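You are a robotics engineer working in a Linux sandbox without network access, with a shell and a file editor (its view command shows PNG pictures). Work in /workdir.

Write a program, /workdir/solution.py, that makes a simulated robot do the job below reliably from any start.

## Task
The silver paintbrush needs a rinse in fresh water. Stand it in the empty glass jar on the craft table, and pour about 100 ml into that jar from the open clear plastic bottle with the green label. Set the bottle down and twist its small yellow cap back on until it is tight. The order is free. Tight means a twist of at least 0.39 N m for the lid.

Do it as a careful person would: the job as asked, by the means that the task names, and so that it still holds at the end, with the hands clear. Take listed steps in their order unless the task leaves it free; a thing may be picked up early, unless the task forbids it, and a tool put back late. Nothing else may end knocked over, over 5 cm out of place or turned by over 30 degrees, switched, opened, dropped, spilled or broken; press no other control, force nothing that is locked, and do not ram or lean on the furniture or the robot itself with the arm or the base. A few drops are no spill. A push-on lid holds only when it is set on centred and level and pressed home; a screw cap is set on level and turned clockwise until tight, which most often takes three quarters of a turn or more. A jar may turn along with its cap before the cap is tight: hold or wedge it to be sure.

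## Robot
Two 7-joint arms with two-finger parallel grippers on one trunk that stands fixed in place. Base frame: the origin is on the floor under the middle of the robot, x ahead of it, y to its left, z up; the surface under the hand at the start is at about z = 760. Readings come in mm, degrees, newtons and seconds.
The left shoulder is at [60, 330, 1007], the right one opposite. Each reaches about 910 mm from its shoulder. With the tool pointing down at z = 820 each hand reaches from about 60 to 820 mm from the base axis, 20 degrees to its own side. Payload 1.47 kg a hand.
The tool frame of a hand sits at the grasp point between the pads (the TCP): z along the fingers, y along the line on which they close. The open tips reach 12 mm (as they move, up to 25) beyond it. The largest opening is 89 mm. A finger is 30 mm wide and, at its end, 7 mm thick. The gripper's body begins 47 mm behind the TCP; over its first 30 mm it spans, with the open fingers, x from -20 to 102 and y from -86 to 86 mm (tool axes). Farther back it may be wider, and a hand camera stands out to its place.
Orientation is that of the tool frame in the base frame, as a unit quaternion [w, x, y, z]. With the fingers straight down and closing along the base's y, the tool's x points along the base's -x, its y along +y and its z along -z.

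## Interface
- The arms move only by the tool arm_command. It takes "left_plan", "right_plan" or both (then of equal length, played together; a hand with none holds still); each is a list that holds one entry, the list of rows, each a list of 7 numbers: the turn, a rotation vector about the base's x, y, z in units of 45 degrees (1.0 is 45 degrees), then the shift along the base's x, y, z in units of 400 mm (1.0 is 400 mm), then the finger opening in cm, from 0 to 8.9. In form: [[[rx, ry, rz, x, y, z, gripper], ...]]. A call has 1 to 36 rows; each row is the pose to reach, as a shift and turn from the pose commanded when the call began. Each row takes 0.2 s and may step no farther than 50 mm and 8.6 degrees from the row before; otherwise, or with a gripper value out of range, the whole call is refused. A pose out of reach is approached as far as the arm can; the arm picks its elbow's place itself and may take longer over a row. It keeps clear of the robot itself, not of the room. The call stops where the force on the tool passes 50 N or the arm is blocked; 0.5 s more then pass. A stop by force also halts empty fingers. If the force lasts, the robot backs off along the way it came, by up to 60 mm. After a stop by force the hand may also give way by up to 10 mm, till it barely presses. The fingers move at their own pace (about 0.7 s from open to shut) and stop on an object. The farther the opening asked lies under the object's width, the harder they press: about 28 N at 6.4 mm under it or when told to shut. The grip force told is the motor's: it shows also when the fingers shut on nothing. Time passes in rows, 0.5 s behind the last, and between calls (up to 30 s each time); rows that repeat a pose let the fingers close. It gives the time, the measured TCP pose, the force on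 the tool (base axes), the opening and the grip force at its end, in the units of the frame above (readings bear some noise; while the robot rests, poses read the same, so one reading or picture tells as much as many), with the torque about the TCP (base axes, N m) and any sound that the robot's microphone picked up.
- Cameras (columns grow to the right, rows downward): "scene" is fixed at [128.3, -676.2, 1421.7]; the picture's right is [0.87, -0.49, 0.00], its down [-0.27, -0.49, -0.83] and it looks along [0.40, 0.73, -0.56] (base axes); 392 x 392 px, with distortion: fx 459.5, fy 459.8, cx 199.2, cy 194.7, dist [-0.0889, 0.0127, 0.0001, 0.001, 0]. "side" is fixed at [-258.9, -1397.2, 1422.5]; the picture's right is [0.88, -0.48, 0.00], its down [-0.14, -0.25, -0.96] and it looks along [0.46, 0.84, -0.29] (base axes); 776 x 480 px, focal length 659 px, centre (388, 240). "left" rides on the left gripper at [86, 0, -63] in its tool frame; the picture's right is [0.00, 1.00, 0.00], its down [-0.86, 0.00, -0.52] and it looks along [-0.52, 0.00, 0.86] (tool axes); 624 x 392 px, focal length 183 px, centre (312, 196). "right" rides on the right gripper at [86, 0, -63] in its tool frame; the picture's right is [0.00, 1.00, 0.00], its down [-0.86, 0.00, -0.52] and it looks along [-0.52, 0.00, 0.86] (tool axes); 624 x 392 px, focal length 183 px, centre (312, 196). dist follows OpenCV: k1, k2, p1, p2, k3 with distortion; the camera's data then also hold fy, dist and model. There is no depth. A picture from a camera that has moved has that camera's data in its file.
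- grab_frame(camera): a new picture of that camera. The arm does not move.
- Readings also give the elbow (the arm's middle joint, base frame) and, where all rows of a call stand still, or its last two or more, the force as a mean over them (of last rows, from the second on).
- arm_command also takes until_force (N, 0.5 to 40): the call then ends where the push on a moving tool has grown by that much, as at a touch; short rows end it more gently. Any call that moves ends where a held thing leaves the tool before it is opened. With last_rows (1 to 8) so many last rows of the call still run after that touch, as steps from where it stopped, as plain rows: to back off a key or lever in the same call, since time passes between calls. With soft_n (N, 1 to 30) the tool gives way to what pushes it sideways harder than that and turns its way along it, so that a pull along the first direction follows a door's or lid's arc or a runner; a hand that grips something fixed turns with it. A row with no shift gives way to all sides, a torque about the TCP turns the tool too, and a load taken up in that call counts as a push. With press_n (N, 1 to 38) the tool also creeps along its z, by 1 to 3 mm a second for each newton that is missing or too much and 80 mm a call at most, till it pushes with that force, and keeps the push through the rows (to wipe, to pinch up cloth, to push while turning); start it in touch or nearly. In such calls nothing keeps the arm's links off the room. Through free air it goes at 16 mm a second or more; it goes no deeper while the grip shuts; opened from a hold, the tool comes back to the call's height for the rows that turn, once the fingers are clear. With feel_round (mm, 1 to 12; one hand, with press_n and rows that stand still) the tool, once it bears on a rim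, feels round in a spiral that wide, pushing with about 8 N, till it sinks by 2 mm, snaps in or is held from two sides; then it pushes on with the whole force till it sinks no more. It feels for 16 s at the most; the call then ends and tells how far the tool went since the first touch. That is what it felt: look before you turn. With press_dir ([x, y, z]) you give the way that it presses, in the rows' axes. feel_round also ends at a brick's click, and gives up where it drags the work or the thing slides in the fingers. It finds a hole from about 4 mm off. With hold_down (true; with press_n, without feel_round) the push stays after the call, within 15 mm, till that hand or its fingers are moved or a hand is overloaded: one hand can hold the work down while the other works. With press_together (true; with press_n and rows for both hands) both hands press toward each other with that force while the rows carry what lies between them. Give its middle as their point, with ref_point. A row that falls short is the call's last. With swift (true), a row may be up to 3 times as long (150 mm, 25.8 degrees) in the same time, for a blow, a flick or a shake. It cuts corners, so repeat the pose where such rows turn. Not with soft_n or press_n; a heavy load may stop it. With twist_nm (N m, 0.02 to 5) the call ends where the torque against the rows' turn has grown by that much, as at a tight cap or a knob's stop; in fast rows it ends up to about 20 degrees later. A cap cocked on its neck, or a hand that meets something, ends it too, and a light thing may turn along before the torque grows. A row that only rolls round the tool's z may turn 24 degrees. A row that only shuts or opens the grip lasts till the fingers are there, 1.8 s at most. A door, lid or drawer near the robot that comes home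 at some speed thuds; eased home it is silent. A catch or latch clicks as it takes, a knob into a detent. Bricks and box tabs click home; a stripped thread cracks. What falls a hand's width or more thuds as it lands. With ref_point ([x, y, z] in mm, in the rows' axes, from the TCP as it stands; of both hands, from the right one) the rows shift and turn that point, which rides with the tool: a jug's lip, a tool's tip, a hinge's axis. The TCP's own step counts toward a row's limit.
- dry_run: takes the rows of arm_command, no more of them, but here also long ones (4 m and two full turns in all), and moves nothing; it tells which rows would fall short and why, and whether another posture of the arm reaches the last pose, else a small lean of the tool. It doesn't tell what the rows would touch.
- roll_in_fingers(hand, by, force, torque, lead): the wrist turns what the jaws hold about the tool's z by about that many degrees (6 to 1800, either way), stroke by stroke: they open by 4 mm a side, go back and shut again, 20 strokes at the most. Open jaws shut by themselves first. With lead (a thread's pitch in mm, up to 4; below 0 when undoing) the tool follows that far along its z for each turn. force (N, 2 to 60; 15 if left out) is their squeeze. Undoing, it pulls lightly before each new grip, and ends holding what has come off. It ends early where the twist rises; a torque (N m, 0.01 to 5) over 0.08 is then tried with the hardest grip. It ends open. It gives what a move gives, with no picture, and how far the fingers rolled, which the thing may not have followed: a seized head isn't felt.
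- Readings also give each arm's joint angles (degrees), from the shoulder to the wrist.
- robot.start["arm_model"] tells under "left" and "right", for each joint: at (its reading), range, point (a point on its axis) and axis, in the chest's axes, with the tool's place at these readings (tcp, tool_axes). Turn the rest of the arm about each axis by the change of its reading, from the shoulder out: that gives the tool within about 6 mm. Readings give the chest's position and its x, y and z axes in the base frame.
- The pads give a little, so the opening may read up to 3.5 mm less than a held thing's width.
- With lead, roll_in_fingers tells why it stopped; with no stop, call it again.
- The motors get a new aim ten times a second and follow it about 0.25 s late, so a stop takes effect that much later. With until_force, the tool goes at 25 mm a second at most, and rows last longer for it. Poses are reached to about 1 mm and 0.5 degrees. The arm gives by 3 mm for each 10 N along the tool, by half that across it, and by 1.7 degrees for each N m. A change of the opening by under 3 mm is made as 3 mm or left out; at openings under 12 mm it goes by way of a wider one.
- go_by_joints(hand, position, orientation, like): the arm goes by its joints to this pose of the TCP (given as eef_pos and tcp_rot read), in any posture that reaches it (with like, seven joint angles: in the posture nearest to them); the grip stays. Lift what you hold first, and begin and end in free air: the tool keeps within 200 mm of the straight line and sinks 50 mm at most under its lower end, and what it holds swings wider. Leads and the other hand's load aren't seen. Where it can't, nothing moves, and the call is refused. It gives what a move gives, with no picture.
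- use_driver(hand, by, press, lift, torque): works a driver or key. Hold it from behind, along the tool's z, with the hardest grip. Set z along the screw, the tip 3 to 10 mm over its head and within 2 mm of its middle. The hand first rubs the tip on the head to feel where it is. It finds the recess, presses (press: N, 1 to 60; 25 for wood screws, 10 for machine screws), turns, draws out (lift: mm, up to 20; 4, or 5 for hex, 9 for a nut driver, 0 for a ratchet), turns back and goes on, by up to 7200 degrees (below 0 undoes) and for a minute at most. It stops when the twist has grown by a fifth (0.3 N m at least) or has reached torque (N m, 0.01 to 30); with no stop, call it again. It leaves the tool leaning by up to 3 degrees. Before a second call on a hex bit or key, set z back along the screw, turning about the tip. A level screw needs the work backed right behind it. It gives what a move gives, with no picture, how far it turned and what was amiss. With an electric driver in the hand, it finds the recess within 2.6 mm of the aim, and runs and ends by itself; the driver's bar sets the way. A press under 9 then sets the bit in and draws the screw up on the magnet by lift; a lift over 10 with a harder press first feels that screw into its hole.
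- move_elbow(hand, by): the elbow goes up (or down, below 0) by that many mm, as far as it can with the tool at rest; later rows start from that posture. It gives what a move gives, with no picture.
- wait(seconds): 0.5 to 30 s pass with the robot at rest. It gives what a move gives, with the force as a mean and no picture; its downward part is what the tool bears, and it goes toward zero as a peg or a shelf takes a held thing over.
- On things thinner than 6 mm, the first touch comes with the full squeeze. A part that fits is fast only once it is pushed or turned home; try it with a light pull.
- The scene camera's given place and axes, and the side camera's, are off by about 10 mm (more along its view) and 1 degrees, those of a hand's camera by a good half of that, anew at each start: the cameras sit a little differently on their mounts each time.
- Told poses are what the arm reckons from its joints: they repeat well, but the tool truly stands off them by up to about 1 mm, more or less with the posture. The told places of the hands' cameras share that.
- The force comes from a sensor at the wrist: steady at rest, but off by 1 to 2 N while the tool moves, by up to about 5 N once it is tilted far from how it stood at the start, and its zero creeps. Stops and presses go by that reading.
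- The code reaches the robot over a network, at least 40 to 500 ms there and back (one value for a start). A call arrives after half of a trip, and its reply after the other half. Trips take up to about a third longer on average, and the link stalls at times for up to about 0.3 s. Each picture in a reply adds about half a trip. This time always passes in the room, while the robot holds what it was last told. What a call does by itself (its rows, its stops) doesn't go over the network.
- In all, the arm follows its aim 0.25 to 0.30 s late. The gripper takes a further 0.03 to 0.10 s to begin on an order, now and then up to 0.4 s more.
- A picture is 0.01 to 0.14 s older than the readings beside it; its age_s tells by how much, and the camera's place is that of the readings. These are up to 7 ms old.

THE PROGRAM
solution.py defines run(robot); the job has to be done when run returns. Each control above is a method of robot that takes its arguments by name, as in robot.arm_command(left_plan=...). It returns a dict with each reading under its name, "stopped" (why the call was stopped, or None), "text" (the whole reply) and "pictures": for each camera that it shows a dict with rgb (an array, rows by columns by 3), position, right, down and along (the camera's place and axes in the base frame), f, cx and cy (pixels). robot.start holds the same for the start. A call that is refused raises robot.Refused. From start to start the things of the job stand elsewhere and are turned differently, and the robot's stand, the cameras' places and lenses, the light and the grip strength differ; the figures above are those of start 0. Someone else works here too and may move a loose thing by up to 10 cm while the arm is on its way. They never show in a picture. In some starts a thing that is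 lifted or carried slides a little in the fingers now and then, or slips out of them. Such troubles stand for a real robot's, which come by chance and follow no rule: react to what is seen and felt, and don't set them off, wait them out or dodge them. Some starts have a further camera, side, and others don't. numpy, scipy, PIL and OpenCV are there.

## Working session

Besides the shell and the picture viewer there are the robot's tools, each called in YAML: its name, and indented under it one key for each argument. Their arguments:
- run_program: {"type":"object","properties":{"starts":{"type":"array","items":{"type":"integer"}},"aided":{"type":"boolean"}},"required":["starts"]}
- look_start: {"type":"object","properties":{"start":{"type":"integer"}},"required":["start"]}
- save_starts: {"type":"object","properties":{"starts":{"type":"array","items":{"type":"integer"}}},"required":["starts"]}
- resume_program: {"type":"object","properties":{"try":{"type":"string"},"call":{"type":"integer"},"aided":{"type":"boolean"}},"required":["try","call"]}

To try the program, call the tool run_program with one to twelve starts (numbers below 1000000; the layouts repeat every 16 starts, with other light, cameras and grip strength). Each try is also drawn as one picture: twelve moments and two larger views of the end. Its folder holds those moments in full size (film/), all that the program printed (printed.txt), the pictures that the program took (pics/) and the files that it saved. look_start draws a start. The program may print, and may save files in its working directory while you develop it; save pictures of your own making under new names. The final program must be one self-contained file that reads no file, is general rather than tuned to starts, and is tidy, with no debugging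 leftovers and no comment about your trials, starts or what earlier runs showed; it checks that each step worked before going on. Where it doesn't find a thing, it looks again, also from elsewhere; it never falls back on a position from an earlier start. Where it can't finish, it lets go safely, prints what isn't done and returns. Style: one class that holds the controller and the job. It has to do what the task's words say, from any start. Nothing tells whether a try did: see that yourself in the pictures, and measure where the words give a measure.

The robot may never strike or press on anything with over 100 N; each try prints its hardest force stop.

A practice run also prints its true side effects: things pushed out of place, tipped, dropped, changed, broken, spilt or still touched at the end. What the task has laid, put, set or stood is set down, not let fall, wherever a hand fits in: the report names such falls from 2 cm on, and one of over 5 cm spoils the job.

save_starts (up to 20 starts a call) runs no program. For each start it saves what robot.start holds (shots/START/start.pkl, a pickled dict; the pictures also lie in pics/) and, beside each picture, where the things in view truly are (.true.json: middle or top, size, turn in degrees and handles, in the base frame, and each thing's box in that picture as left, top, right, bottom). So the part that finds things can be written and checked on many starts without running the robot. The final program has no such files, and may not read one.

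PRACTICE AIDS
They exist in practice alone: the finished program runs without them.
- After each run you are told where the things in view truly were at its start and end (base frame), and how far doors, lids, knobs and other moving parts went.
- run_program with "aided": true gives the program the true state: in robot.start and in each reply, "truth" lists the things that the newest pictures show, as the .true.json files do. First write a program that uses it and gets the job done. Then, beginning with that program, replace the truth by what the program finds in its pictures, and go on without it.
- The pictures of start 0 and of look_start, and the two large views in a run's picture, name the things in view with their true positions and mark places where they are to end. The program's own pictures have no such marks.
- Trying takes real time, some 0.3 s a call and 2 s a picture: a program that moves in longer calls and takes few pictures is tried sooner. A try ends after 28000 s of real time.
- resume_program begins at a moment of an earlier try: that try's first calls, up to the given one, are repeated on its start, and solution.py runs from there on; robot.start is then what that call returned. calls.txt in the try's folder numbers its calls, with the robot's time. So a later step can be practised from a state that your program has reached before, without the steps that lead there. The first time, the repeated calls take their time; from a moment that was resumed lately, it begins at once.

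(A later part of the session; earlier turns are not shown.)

View /workdir/dev/m.png

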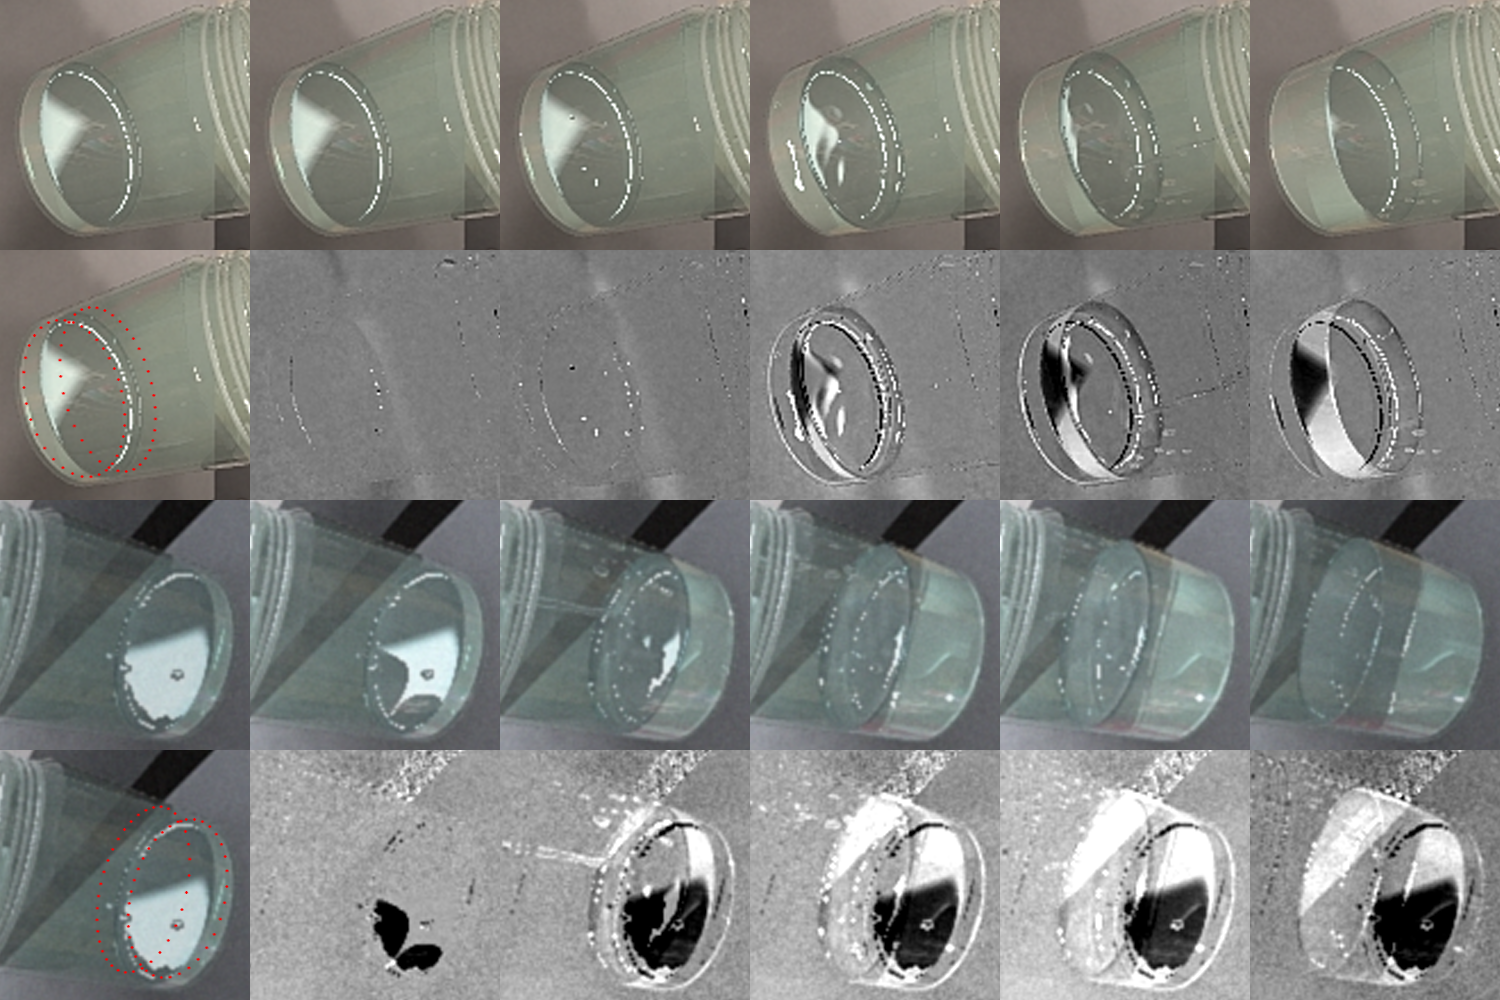

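```bash
cd /workdir/dev; ls; wc -l core.py cam.py see.py job.py; cat mk.sh; cat core.py
```

```text
a.txt
a0.txt
a1.txt
b.txt
base.py
bd
bd.py
bg.py
bias.pkl
bias.py
bias0.py
bm.py
bm2.py
bm3.py
bm4.py
br.py
br2.py
br3.py
bs.py
c.txt
cal
cam.py
capt.py
cfit.py
cfit2.py
co.py
colt.py
colt2.py
core.py
cpd.py
cr.py
cv.py
cv2_.py
cz.py
e.py
ev1.py
ev2.py
ev3.py
ev4.py
ev4_0.npy
ev4_1.npy
ev5.py
fing.pkl
fing.py
fing2.py
fl.py
j.txt
job.py
kin.py
lab.py
lie.py
lv.py
lv2.py
lv3.py
lv4.py
m.png
m1.png
maps.py
mk.sh
mont.py
off.py
old
rect.py
rights.png
rp.py
scenes.png
see.py
shf.py
shf2.py
show.py
sit.py
sit2.py
sit3.py
sl.py
st.py
sv.py
t1.py
t2.py
t3.py
t4.py
th.py
tplan.py
tw.py
v1.py
wd
wd.py
wf.py
wg.py
wrap_aided.py
wrap_flip.py
wrap_flow.py
wrap_log.py
wrap_mid.py
wrap_slide.py
wrap_tol.py
wu.py
wu2.py
wu3.py
wu4.py
wv.py
z1.py
  550 core.py
   60 cam.py
  256 see.py
  329 job.py
 1195 total
#!/bin/bash
cd /workdir/dev
if [ "$1" = final ]; then cat core.py cam.py see.py job.py > ../solution.py; else cat core.py cam.py see.py job.py ${1:-wrap_log.py} > ../solution.py; fi
python -m py_compile ../solution.py && wc -l ../solution.py
"""Pour 100 ml of water into the jar, cap the bottle and stand the paintbrush in the jar.

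Lengths are in mm, angles in degrees unless said otherwise, and a pose is (position, axes).
"""
import re
from functools import partial
from itertools import product

import cv2
import numpy as np
from scipy.ndimage import gaussian_filter, map_coordinates
from scipy.optimize import least_squares
from scipy.spatial.distance import cdist
from scipy.spatial.transform import Rotation

UP = np.array([0.0, 0.0, 1.0])
SIDE = {"left": 1, "right": -1}
OTHER = {"left": "right", "right": "left"}
TABLE = 760.0
OPEN = 89.0
TIP = 25.3

# The things of the job.
DOSE = 100.0
BOTTLE_OUTLINE = ([0, 130, 187, 194, 195, 202, 203, 213], [32, 32, 13, 13, 16, 16, 13, 13])
LIP_HEIGHT, LIP_RADIUS, COLLAR_HEIGHT = 213.0, 12.0, 198.2
CAP_HEIGHT, CAP_RADIUS, SEAT = 13.0, 16.0, 6.5
JAR_HEIGHT, JAR_RADIUS, JAR_FLOOR = 100.0, 39.5, 4.3
ML_PER_MM, ML_PER_NEWTON = 5.0, 102.0
POUR_READY = 56.0
GRIP_HEIGHT, GRIP_DEPTH, DIP = 82.0, 5.0, 0.12
TIGHT = 0.5
ATTEMPTS = 15
BRUSH_LENGTH = 213.0
SOLIDS = {"bottle": [(33, 145), (25, 170), (18, 218)], "jar": [(44, 101)]}

# How well a thing must fit a picture where it is expected, how well elsewhere, and the search step.
FITS = {"jar": (0.38, 0.64, 8), "bottle": (0.35, 0.62, 3), "capped": (0.3, 0.45, 4),
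        "cap": (0.22, 0.4, 6), "brush": (0.72, 0.82, None)}
LEEWAY = {"jar": 12, "bottle": 12, "cap": 12, "brush": 40}
TABLE_MIDDLE, TABLE_REACH = np.array([480.0, 0.0, TABLE]), (310, 600)
LOOKOUTS = np.array([(470, 100), (470, -100), (590, 0), (330, 260), (330, -260), (470, 360), (470, -360)])

# Balls (x, y, z, radius) that fill a hand, in its tool frame.
HAND = np.array([
    [0, 36, -72, 24], [0, -36, -72, 24], [0, 0, -72, 26], [0, 22, -105, 36], [0, -22, -105, 36],
    [0, 0, -140, 43], [0, 0, -175, 45], [0, 0, -212, 48], [0, 0, -250, 50],
    [-45, 0, -115, 26], [87, 0, -64, 20], [62, 0, -100, 15]], float)
FINGER = np.array([[7, 4, 12, 9], [-7, 4, 12, 9], [0, 8, -12, 15], [0, 20, -32, 15]], float)

# Balls that fill the arms' pedestals and the mast, in the base frame.
TRUNK = np.array([[60, 330 * side, z, 75] for side in (1, -1) for z in (800, 900, 1000)]
                 + [[-100, 0, z, 50] for z in range(800, 1500, 80)], float)

# The hand camera's nominal mount, and the outline of one open finger, in the tool frame.
MOUNT = np.array([86.2, 0.0, -63.2])
MOUNT_AXES = np.array([[0, 1, 0], [-0.8563, 0, -0.5165], [-0.5165, 0, 0.8563]])
FINGER_EDGES = np.array([
    [[-14.44, -44.4, 6.6], [-14.44, -44.4, -20.4]], [[10.3, -44.4, 10.9], [-9.7, -44.4, 10.9]],
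    [[15.88, -49.3, 9.8], [15.88, -46, 9.8]], [[15.88, -51.2, -2.4], [15.88, -51.2, 7.6]],
    [[8.54, -57.71, -24.4], [8.54, -57.71, -9.4]], [[8.96, -73.3, -44.4], [8.96, -67.33, -38.4]]])


def unit(v):
    return v / np.linalg.norm(v, axis=-1, keepdims=True)


def heading(angle):
    a = np.radians(angle)
    return np.stack([np.cos(a), np.sin(a), np.zeros_like(a)], -1)


def turn(axis, angle):
    return Rotation.from_rotvec(unit(axis) * np.radians(angle)).as_matrix()


def axes(along, camera_side):
    """Tool axes with the fingers along one direction and the camera toward another."""
    z = unit(along)
    x = unit(camera_side - z * (camera_side @ z))
    return np.column_stack([x, np.cross(z, x), z])


def sample(image, uv):
    return map_coordinates(image, [uv[..., 1], uv[..., 0]], order=1, mode="nearest")


def project(view, points):
    local = (points - view["place"]) @ view["axes"].T
    return view["centre"] + view["f"] * local[..., :2] / np.maximum(local[..., 2:], 1e-3)


def strongest_rise(image, spots, normals, reach):
    """Where, within reach along each normal, the image rises most steeply, and by how much."""
    steps = np.arange(-reach - 1, reach + 1.01, 0.25)
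    profiles = sample(image, spots[:, None] + steps[:, None] * normals[:, None])
    rises, steps = profiles[:, 8:] - profiles[:, :-8], steps[4:-4]
    weights = np.maximum(rises - 0.6 * rises.max(1, keepdims=True), 0)
    weights *= np.abs(steps - steps[rises.argmax(1), None]) < 1.7
    return weights @ steps / (weights.sum(1) + 1e-9), rises.max(1)


class BrushRinser:
    def __init__(self, robot):
        self.robot = robot
        self.now = robot.start
        self.aim = {hand: self.pose(hand) for hand in SIDE}
        self.opening = {hand: self.now[hand + "_gripper_width"] for hand in SIDE}
        self.model = robot.start["arm_model"]
        self.chest = np.array(robot.start["chest position"])
        self.mount_error = {hand: np.zeros(6) for hand in SIDE}
        self.at = {}
        self.unsure = {"jar", "bottle", "cap", "brush"}
        self.brush_along, self.brush_views = None, []
        self.poured = 0.0
        self.creep = np.zeros(3)
        self.capped = False
        self.cap_flipped = False
        self.turned = 0.0
        self.exits = {}
        self.bumps, self.poor_views = [], []
        self.variety = 0.0
        self.dice = np.random.default_rng(0)

    # ---------------------------------------------------------------- moving

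    def call(self, control, **arguments):
        reply = getattr(self.robot, control)(**arguments)
        if "t" in reply:
            self.now = reply
        return reply

    def pose(self, hand):
        tool = Rotation.from_quat(self.now[hand + "_tcp_rot"], scalar_first=True).as_matrix()
        return np.array(self.now[hand + "_eef_pos"], float), tool

    def joints(self, hand):
        return np.radians(self.now[hand + "_joint angles"])

    def width(self, hand):
        return self.now[hand + "_gripper_width"]

    def rows(self, hand, poses, origin):
        return [[*Rotation.from_matrix(tool @ origin[1].T).as_rotvec(degrees=True) / 45,
                 *(place - origin[0]) / 400, self.opening[hand] / 10] for place, tool in poses]

    def move(self, hand, poses, step=45.0, swing=8.0, **stops):
        """Go through the poses in straight lines; tell whether the move ran to its end."""
        way = [self.aim[hand]]
        for place, tool in poses:
            start, start_tool = way[-1]
            spin = Rotation.from_matrix(tool @ start_tool.T).as_rotvec()
            count = int(max(np.linalg.norm(place - start) / step,
                            np.degrees(np.linalg.norm(spin)) / swing)) + 1
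            way += [(start + (place - start) * k / count,
                     Rotation.from_rotvec(spin * k / count).as_matrix() @ start_tool)
                    for k in range(1, count + 1)]
        for first in range(1, len(way), 36):
            part = way[first:first + 36]
            plan = {hand + "_plan": [self.rows(hand, part, self.aim[hand])]}
            if self.call("arm_command", **plan, **stops)["stopped"]:
                self.aim[hand] = self.pose(hand)
                return False
            arrived = np.linalg.norm(self.pose(hand)[0] - part[-1][0]) < 6
            self.aim[hand] = part[-1] if arrived else self.pose(hand)
        return True

    def go(self, hand, poses, **pace):
        """A move through free air, which has to arrive."""
        if not self.move(hand, poses, **pace):
            raise RuntimeError(f"the {hand} hand was stopped: {self.now['stopped']}")
        if np.linalg.norm(self.aim[hand][0] - poses[-1][0]) > 1:
            raise RuntimeError(f"the {hand} hand fell short")

    def descend(self, hand, pose):
        """Go down among the things, ready to stop at a touch; later ways keep off such a spot."""
        if not self.move(hand, [pose], step=25, until_force=10):
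            self.bumps.append([*self.aim[hand][0], 25])
            raise RuntimeError(f"the {hand} hand met something on its way down")

    def touch(self, hand, place, force):
        """Feel toward a place until the hand is held up twice at one spot; tell whether it was."""
        for count in range(5):
            start = self.aim[hand][0]
            if self.move(hand, [(place, self.aim[hand][1])], step=4, until_force=force):
                return False
            if count and np.linalg.norm(self.aim[hand][0] - start) < 4:
                break
        return True

    def shifted(self, hand, shift):
        return self.aim[hand][0] + shift, self.aim[hand][1]

    def grip(self, hand, opening):
        self.opening[hand] = opening
        self.move(hand, [self.aim[hand]])
        return self.width(hand)

    # ---------------------------------------------------------------- planning

    def chain(self, hand, q):
        """TCP, tool axes, joint points and joint axes for many postures (radians) at once."""
        model = self.model[hand]
        spin = np.tile(np.eye(3), (len(q), 1, 1))
        shift = np.tile(self.chest, (len(q), 1))
        points, hinges = [], []
        for angle, point, axis in zip((q - np.radians(model["at"])).T,
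                                      np.array(model["point"]), unit(np.array(model["axis"]))):
            points.append(spin @ point + shift)
            hinges.append(spin @ axis)
            spin = spin @ Rotation.from_rotvec(angle[:, None] * axis).as_matrix()
            shift = points[-1] - spin @ point
        return (spin @ model["tcp"] + shift, spin @ np.transpose(model["tool_axes"]),
                np.stack(points, 1), np.stack(hinges, 1))

    def solve(self, hand, q, places, tools, rounds, centring=0.0):
        """Postures near q that reach the poses by the least joint motion, and what is missed."""
        low, high = np.radians(self.model[hand]["range"]).T
        for _ in range(rounds):
            tcp, tool, points, hinges = self.chain(hand, q)
            spin = Rotation.from_matrix(tools @ tool.transpose(0, 2, 1)).as_rotvec()
            miss = np.concatenate([(places - tcp) / 300, spin], 1)
            rates = np.concatenate([np.cross(hinges, tcp[:, None] - points) / 300, hinges], 2)
            pull = -centring * ((2 * q - low - high) / (high - low)) ** 5
            rest = miss - np.einsum("nji,nj->ni", rates, pull)
            gram = rates.transpose(0, 2, 1) @ rates + 1e-3 * np.eye(6)
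            change = pull + (rates @ np.linalg.solve(gram, rest[..., None]))[..., 0]
            change /= np.maximum(1, np.abs(change).max(1, keepdims=True) / 0.4)
            q = np.clip(q + change, low, high)
        return q, np.abs(miss).max(1)

    def balls(self, hand, q, opening):
        """Centres and radii of balls that fill fingers, hand, forearm and upper arm."""
        tcp, tool, points, hinges = self.chain(hand, q)
        finger = FINGER + [0, opening / 2, 0, 0]
        parts = np.vstack([finger, finger * [1, -1, 1, 1], HAND])
        near = tcp[:, None] + parts[:, :3] @ tool.transpose(0, 2, 1)
        shoulder, elbow, wrist = points[:, 1], points[:, 3], points[:, 5]
        bend = elbow + (wrist - elbow) * 0.05
        bend = wrist + hinges[:, 4] * np.sum((bend - wrist) * hinges[:, 4], 1, keepdims=True)
        arm = [wrist + (bend - wrist) * k for k in (0, 0.2, 0.4, 0.6, 0.8)]
        arm += [elbow + (shoulder - elbow) * k for k in (0, 0.3, 0.6)]
        radii = np.r_[parts[:, 3], 56, 52, 52, 55, 62, 85, 75, 75]
        return np.concatenate([near, np.stack(arm, 1)], 1), radii

    def arm_balls(self, hand, posture):
        centres, radii = self.balls(hand, posture[None], self.opening[hand])
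        return np.column_stack([centres[0], radii])

    def clearance(self, hand, q, opening, robot_balls, things, load=None):
        """Least distance of each posture from table, far furniture, things and robot."""
        centres, radii = self.balls(hand, q, opening)
        out = np.hypot(centres[..., 0], centres[..., 1])
        height = centres[..., 2] - TABLE
        clutter = np.interp(out, [480, 540, 600, 760, 800], [5, 15, 22, 28, 65])
        gaps = [3 * (height - radii - clutter)[:, 2 * len(FINGER):],
                np.where(height + radii > 440, 780, 880) - out - radii]
        if load is not None:
            centres = np.concatenate([load[..., :3], centres], 1)
            radii = np.r_[load[0, :, 3], radii]
        for name in things:
            out = np.linalg.norm(centres[..., :2] - self.at[name][:2], axis=-1)
            for radius, top in SOLIDS[name]:
                over = np.maximum(centres[..., 2] - TABLE - top, 0)
                gaps.append(np.hypot(np.maximum(out - radius, 0), over) - radii)
        gaps += [(cdist(centres[:, k], robot_balls[:, :3]) - robot_balls[:, 3]).min(1, keepdims=True) - radius
                 for k, radius in enumerate(radii[:-2])]
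        return np.min([gap.min(1) for gap in gaps], 0)

    def plan(self, hand, options, opening, things, keep_off=()):
        """Rank the options, each a way through poses, with the posture to begin it in.

        An option may carry a load (balls in the tool frame) from its pose number "loaded" on.
        """
        current = self.joints(hand)
        low, high = np.radians(self.model[hand]["range"]).T
        robot_balls = np.vstack([TRUNK, self.arm_balls(OTHER[hand], self.joints(OTHER[hand])),
                                 *keep_off, *self.bumps])
        places = np.array([[pose[0] for pose in option["way"]] for option in options])
        tools = np.array([[pose[1] for pose in option["way"]] for option in options])
        loads = np.array([option.get("load", [[0, 0, -100, 1]]) for option in options], float)

        _, firsts, entry = np.unique(np.c_[places[:, 0], tools[:, 0].reshape(-1, 9)].round(3),
                                     axis=0, return_index=True, return_inverse=True)
        seeds = np.array([current] + [np.radians([base, 10, 0, 110, roll, 80, spin])
                                      for base in (-40, 40) for roll in (-100, 0, 100)
                                      for spin in (-120, 0, 120)])
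        goal = np.repeat(firsts, len(seeds))
        q = np.tile(seeds, (len(firsts), 1))
        q, _ = self.solve(hand, q, places[goal, 0], tools[goal, 0], 20, centring=0.25)
        q, miss = self.solve(hand, q, places[goal, 0], tools[goal, 0], 4)
        grouped = q.reshape(len(firsts), len(seeds), 7)
        alike = np.abs(grouped[:, :, None] - grouped[:, None]).max(-1) < 0.35
        alike &= (miss < 0.01).reshape(len(firsts), 1, len(seeds))
        miss[np.tril(alike, -1).any(-1).ravel()] = 1
        everything = [name for name in SOLIDS if name in self.at]
        start_gap = self.clearance(hand, current[None], self.opening[hand], robot_balls, everything)
        for share in np.linspace(0.1, 1, 10):
            left = np.flatnonzero(miss < 0.01)
            if not len(left):
                return []
            gap = self.clearance(hand, current + share * (q[left] - current), self.opening[hand],
                                 robot_balls, everything)
            miss[left[gap < min(20, start_gap[0] - 2)]] = 1
        pick = (entry.reshape(-1, 1) * len(seeds) + np.arange(len(seeds))).ravel()
        which = np.repeat(np.arange(len(options)), len(seeds))
        q, miss = q[pick], miss[pick]

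        q, which = q[miss < 0.01], which[miss < 0.01]
        postures = q[:, None]
        worst = np.tile([1e3, 1e3, 0.0], (len(q), 1))
        for leg in range(1, places.shape[1]):
            shift = places[:, leg] - places[:, leg - 1]
            spin = Rotation.from_matrix(tools[:, leg] @ tools[:, leg - 1].transpose(0, 2, 1)).as_rotvec()
            size = np.maximum(np.linalg.norm(shift, axis=1) / 40, np.linalg.norm(spin, axis=1) / 0.17)
            count = int(size[which].max(initial=0)) + 1
            for k in range(1, count + 1):
                if not len(q):
                    return []
                place = (places[:, leg - 1] + shift * k / count)[which]
                tool = (Rotation.from_rotvec(spin * k / count).as_matrix() @ tools[:, leg - 1])[which]
                before = q
                q, miss = self.solve(hand, q, place, tool, 3)
                load = None
                if leg > options[0].get("loaded", np.inf):
                    load = loads[which]
                    load[..., :3] = place[:, None] + load[..., :3] @ tool.transpose(0, 2, 1)
                gap = self.clearance(hand, q, opening, robot_balls, things, load)
                slack = np.degrees(np.minimum(q - low, high - q))
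                slack[:, 3] = np.minimum(slack[:, 3], np.degrees(q[:, 3]) - 32)
                rate = np.abs(q - before).max(1) / np.maximum(size[which] / count, 0.1)
                worst = np.c_[np.minimum(worst[:, 0], gap), np.minimum(worst[:, 1], slack.min(1)),
                              np.maximum(worst[:, 2], rate)]
                fine = (miss < 0.01) & (gap > 1) & (slack.min(1) > 2)
                q, which, postures, worst = q[fine], which[fine], postures[fine], worst[fine]
            postures = np.concatenate([postures, q[:, None]], 1)
        cost = (6 * np.maximum(0, 1 - worst[:, 0] / 30) ** 2 + 4 * np.maximum(0, 1 - worst[:, 1] / 25) ** 2
                + 3 * worst[:, 2] + 0.12 * np.abs(postures[:, 0] - current).sum(1)
                + self.dice.uniform(0, self.variety, len(q)))
        for spot in self.poor_views:
            cost += 2 * np.any(np.linalg.norm(places + tools @ MOUNT - spot, axis=-1) < 70, 1)[which]
        ranked = [dict(options[i], hand=hand, postures=on_the_way, cost=c + options[i].get("cost", 0))
                  for i, on_the_way, c in zip(which, postures, cost)]
        return sorted(ranked, key=lambda plan: plan["cost"])

    @staticmethod
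    def least_cost(plans):
        return min([plan["cost"] for plan in plans], default=np.inf)

    def enter(self, plans):
        """Take up the first pose of the best plan that the robot agrees to; return that plan."""
        for plan in sorted(plans, key=lambda plan: plan["cost"])[:8]:
            hand, way = plan["hand"], plan["way"]
            quaternion = Rotation.from_matrix(way[0][1]).as_quat(scalar_first=True)
            try:
                self.call("go_by_joints", hand=hand, position=way[0][0].tolist(),
                          orientation=quaternion.tolist(), like=np.degrees(plan["postures"][0]).tolist())
            except self.robot.Refused:
                continue
            self.aim[hand] = way[0]
            if self.now["stopped"]:
                self.aim[hand] = self.pose(hand)
                raise RuntimeError(f"the {hand} hand was stopped: {self.now['stopped']}")
            trial = {hand + "_plan": [self.rows(hand, way[1:], way[0])]}
            if "fall short" not in self.call("dry_run", **trial)["text"]:
                return plan
        raise RuntimeError("no clear way was found")

    def park_pose(self, hand):
        side = SIDE[hand]
        return np.array([310.0, 420.0 * side, 1150.0]), axes(-UP - 0.45 * heading(90 * side), heading(180))

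    def park(self, hand):
        pose = self.park_pose(hand)
        if np.linalg.norm(self.aim[hand][0] - pose[0]) > 5:
            self.enter(self.plan(hand, [{"way": [pose, pose]}], self.opening[hand], []))

    # ---------------------------------------------------------------- ways

    def bottle_way(self, angle, stations=((85, 250), (62, 115))):
        """From stations (behind, above) to a grip round the bottle, with the fingers nearly level."""
        ahead = heading(angle)
        tool = axes(ahead - DIP * UP, UP)
        hold = self.at["bottle"] + GRIP_HEIGHT * UP + GRIP_DEPTH * ahead
        return [(hold - behind * ahead + above * UP, tool) for behind, above in (*stations, (0, 0))]

    def pour_pose(self, angle, tilt):
        """The pose that tips the bottle forward with its lip low over the jar's middle."""
        ahead = heading(angle)
        back = np.interp(tilt, [0, 45, 85], [60, 2, 6])
        heights = np.arange(LIP_HEIGHT + 1)
        along, across = heights - LIP_HEIGHT, np.interp(heights, *BOTTLE_OUTLINE) - LIP_RADIUS
        sin, cos = np.sin(np.radians(tilt)), np.cos(np.radians(tilt))
        spare = np.interp(tilt, [0, 40, 70], [40, 30, 14])
        floor = np.interp(along * sin + across * cos - back, [-100, -52], [55, JAR_HEIGHT + spare])
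        lip = self.at["jar"] - back * ahead + np.max(floor - along * cos + across * sin) * UP
        tip = turn(np.cross(UP, ahead), tilt)
        reach = (LIP_HEIGHT - GRIP_HEIGHT) * UP + (LIP_RADIUS - GRIP_DEPTH) * ahead
        tool = tip @ axes(ahead - DIP * UP, UP)
        return lip - tip @ reach - np.minimum(tool @ self.creep, [np.inf, np.inf, 0]), tool

    def pour_plans(self):
        options = []
        pours = {angle: [self.pour_pose(angle, tilt) for tilt in (0, 25, 50, 75, 100)]
                 for angle in range(0, 360, 15)}
        for angle in range(0, 360, 15):
            way = self.bottle_way(angle)
            hold, tool = way[-1]
            load = [[*tool.T @ (self.at["bottle"] + height * UP - hold), radius]
                    for height, radius in ((30, 33), (75, 33), (120, 33), (160, 22))]
            for swing in range(-150, 151, 15):
                options.append({
                    "way": way + [(hold + 140 * UP, tool)] + pours[(angle + swing) % 360],
                    "approach": partial(self.bottle_way, angle), "load": load, "loaded": 2,
                    "angle": angle + swing, "cost": abs(swing) / 150})
        return [plan for hand in SIDE for plan in self.plan(hand, options, OPEN, ["jar"])]

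    @staticmethod
    def view_way(target, azimuth, elevation, distance, roll):
        """Down to a pose that aims the hand's camera at the target."""
        along = -unit(heading(azimuth) + np.tan(np.radians(elevation)) * UP)
        tool = turn(along, roll) @ axes(along, UP) @ axes(MOUNT_AXES[2], -MOUNT_AXES[1]).T
        place = target - distance * along - tool @ MOUNT
        return [(np.r_[place[:2], max(place[2], TABLE + 290)], tool), (place, tool)]

    def watch_plans(self, work, things):
        """Ways for the free hand to a view of the jar from the side, clear of the working arm."""
        jar, ahead = self.at["jar"], heading(work["angle"])
        keep_off = [self.arm_balls(work["hand"], posture) for posture in work["postures"][-5:]]
        keep_off += [[*jar - 115 * ahead + 130 * UP, 75], [*jar - 45 * ahead + 150 * UP, 50]]
        options = [{"way": self.view_way(jar + 35 * UP, work["angle"] + aside, elevation, distance, roll),
                    "cost": distance / 50 + elevation / 10}
                   for aside, elevation, distance, roll
                   in product(range(-125, 126, 25), (28, 42, 56), (190, 260, 350, 450), (0, 75, -75, 180))
                   if aside]
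        return self.plan(OTHER[work["hand"]], options, OPEN, things, keep_off)

    def hold_plans(self, hand, twist):
        """Ways to hold the bottle that leave room for the other hand's twist."""
        approaches = [partial(self.bottle_way, angle, ((behind, 250), (85, 45)))
                      for angle, behind in product(range(0, 360, 15), (85, 125, 170))]
        keep_off = [self.arm_balls(twist["hand"], twist["postures"][-1])[2 * len(FINGER):]]
        options = [{"way": way(), "approach": way} for way in approaches]
        return self.plan(hand, options, OPEN, ["jar"], keep_off)

    @staticmethod
    def leaning(angle, lean):
        """Tool axes that point down, with the hand leaning toward the side of its camera."""
        side = heading(angle)
        return axes(-UP - np.tan(np.radians(lean)) * side, side)

    def cap_grip(self, underside, angle, lean):
        tool = self.leaning(angle, lean)
        rise = 1.5 + 7.5 * abs(np.sin(np.radians(2 * lean)))
        return underside + rise * UP - TIP * tool[:, 2], tool

    @staticmethod
    def from_above(hold, tool, height):
        top = np.r_[(hold - 100 * tool[:, 2])[:2], TABLE + height]
        return [(top, tool), (hold - 45 * tool[:, 2], tool), (hold, tool)]

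    def cap_way(self, angle, lean):
        return self.from_above(*self.cap_grip(self.at["cap"], angle, lean), 290)

    def over_neck(self, angle, lean, rise):
        return self.cap_grip(self.at["bottle"] + (LIP_HEIGHT + rise) * UP, angle, lean)

    def cap_plans(self, goal, hands):
        """Ways to pick the cap up and to carry it to the goal, the place of its underside."""
        options = []
        for angle, lean, swing in product(range(0, 360, 15), (0, 12, 24, -15, -30), (0, 45, -45)):
            way = self.cap_way(angle, lean)
            hold, tool = way[-1]
            over = self.cap_grip(goal, angle + swing, lean)
            clear = np.r_[(hold - 25 * tool[:, 2])[:2], over[0][2]]
            options.append({
                "way": way + [(clear, tool), over], "approach": partial(self.cap_way, angle, lean),
                "angle": angle + swing, "lean": lean, "cost": abs(lean) / 6 + abs(swing) / 200})
        return [plan for hand in hands for plan in self.plan(hand, options, 50, list(SOLIDS))]

    def twist_way(self, angle):
        return self.from_above(*self.over_neck(angle, 0, -SEAT), 340)

    def twist_plans(self, hand):
        options = [{"way": self.twist_way(angle), "approach": partial(self.twist_way, angle)}
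                   for angle in range(0, 360, 15)]
        return self.plan(hand, options, 50, ["jar"])

    def quarter_turn(self, angle, upright):
        """Poses that take the cap by a corner of the pads, tip it by 90 degrees and put it back."""
        pinch = np.array([0, 0, TIP - 4] if upright else [-11, 0, TIP - 3])
        heights = (CAP_RADIUS, 12) if upright else (CAP_HEIGHT / 2, CAP_RADIUS + 3)
        poses = []
        for lean, height in ((-56, heights[0]), (-50, 32), (-11, 32), (28, 32), (34, heights[1])):
            tool = self.leaning(angle, lean)
            poses.append((self.at["cap"] + height * UP - tool @ pinch, tool))
        return poses

    def flip_way(self, angle):
        return self.from_above(*self.quarter_turn(angle, False)[0], 270)

    def flip_plans(self):
        options = []
        for angle in range(0, 360, 15):
            way = self.flip_way(angle) + self.quarter_turn(angle, False)[1:]
            options.append({"way": way + self.from_above(*way[-1], 290)[1::-1], "angle": angle,
                            "approach": partial(self.flip_way, angle)})
        return [plan for hand in SIDE for plan in self.plan(hand, options, 50, list(SOLIDS))]

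    def brush_way(self, lean, roll, side, rise, pull):
        """Down to a pinch of the brush's handle, clear of the lamp above it."""
        end, along = self.at["brush"], self.brush_along
        level = unit(along * [1, 1, 0])
        tool = turn(level, roll) @ axes(-UP + np.tan(np.radians(lean)) * level, -side * level)
        spot = end + 55 * along
        sink = 15 * abs(tool[2, 0]) + 22 * abs(tool[2, 1])
        tips = max(spot[2] - 9, TABLE + 1.5 + sink)
        hold = spot + tool[:, 2] * ((tips - spot[2]) / tool[2, 2] - TIP)
        top = np.r_[(hold + pull)[:2], TABLE + 310]
        return [(place, tool) for place in (top, hold + rise * UP, hold + 70 * UP, hold)]

    def brush_in(self, pose):
        """The tip and the direction of the lying brush in the frame of a pose."""
        end, along = self.at["brush"], self.brush_along
        return pose[1].T @ (end + BRUSH_LENGTH * along - pose[0]), pose[1].T @ along

    def stand_way(self, tip, along, angle):
        """Into the jar and away, with a brush whose tip and direction are given in the tool frame."""
        out = -heading(angle)
        poses = []
        for lean, across, height in ((20, -10, 245), (20, -10, 120), (24, -22, 35), (31, -31, -8)):
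            down = -np.sin(np.radians(lean)) * out - np.cos(np.radians(lean)) * UP
            tool = axes(down, out) @ axes(along, np.array([0.0, 0.0, 1.0])).T
            poses.append((self.at["jar"] + across * out + height * UP - tool @ tip, tool))
        place, tool = poses[-1]
        return poses + [(place - 45 * tool[:, 2], tool), (place - 60 * tool[:, 2] + 190 * UP, tool)]

    def brush_plans(self, hand):
        inward = unit((np.array([60, 330 * SIDE[hand], 0]) - self.at["brush"]) * [1, 1, 0])
        options = []
        for lean, roll, side, (rise, pull) in product(
                (0, 15, 30, -15), (0, 12, -12), (1, -1), ((240, 60), (200, 120), (130, 190))):
            approach = partial(self.brush_way, lean, roll, side, rise, pull * inward)
            way = approach()
            tip, along = self.brush_in(way[-1])
            load = [[*tip - along * k, 6] for k in range(0, 220, 35)]
            options += [{"way": way + way[1::-1] + self.stand_way(tip, along, angle), "approach": approach,
                         "load": load, "loaded": 3, "angle": angle, "cost": abs(lean) / 30 + abs(roll) / 8}
                        for angle in range(0, 360, 20)]
        return self.plan(hand, options, 30, ["bottle"])
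```

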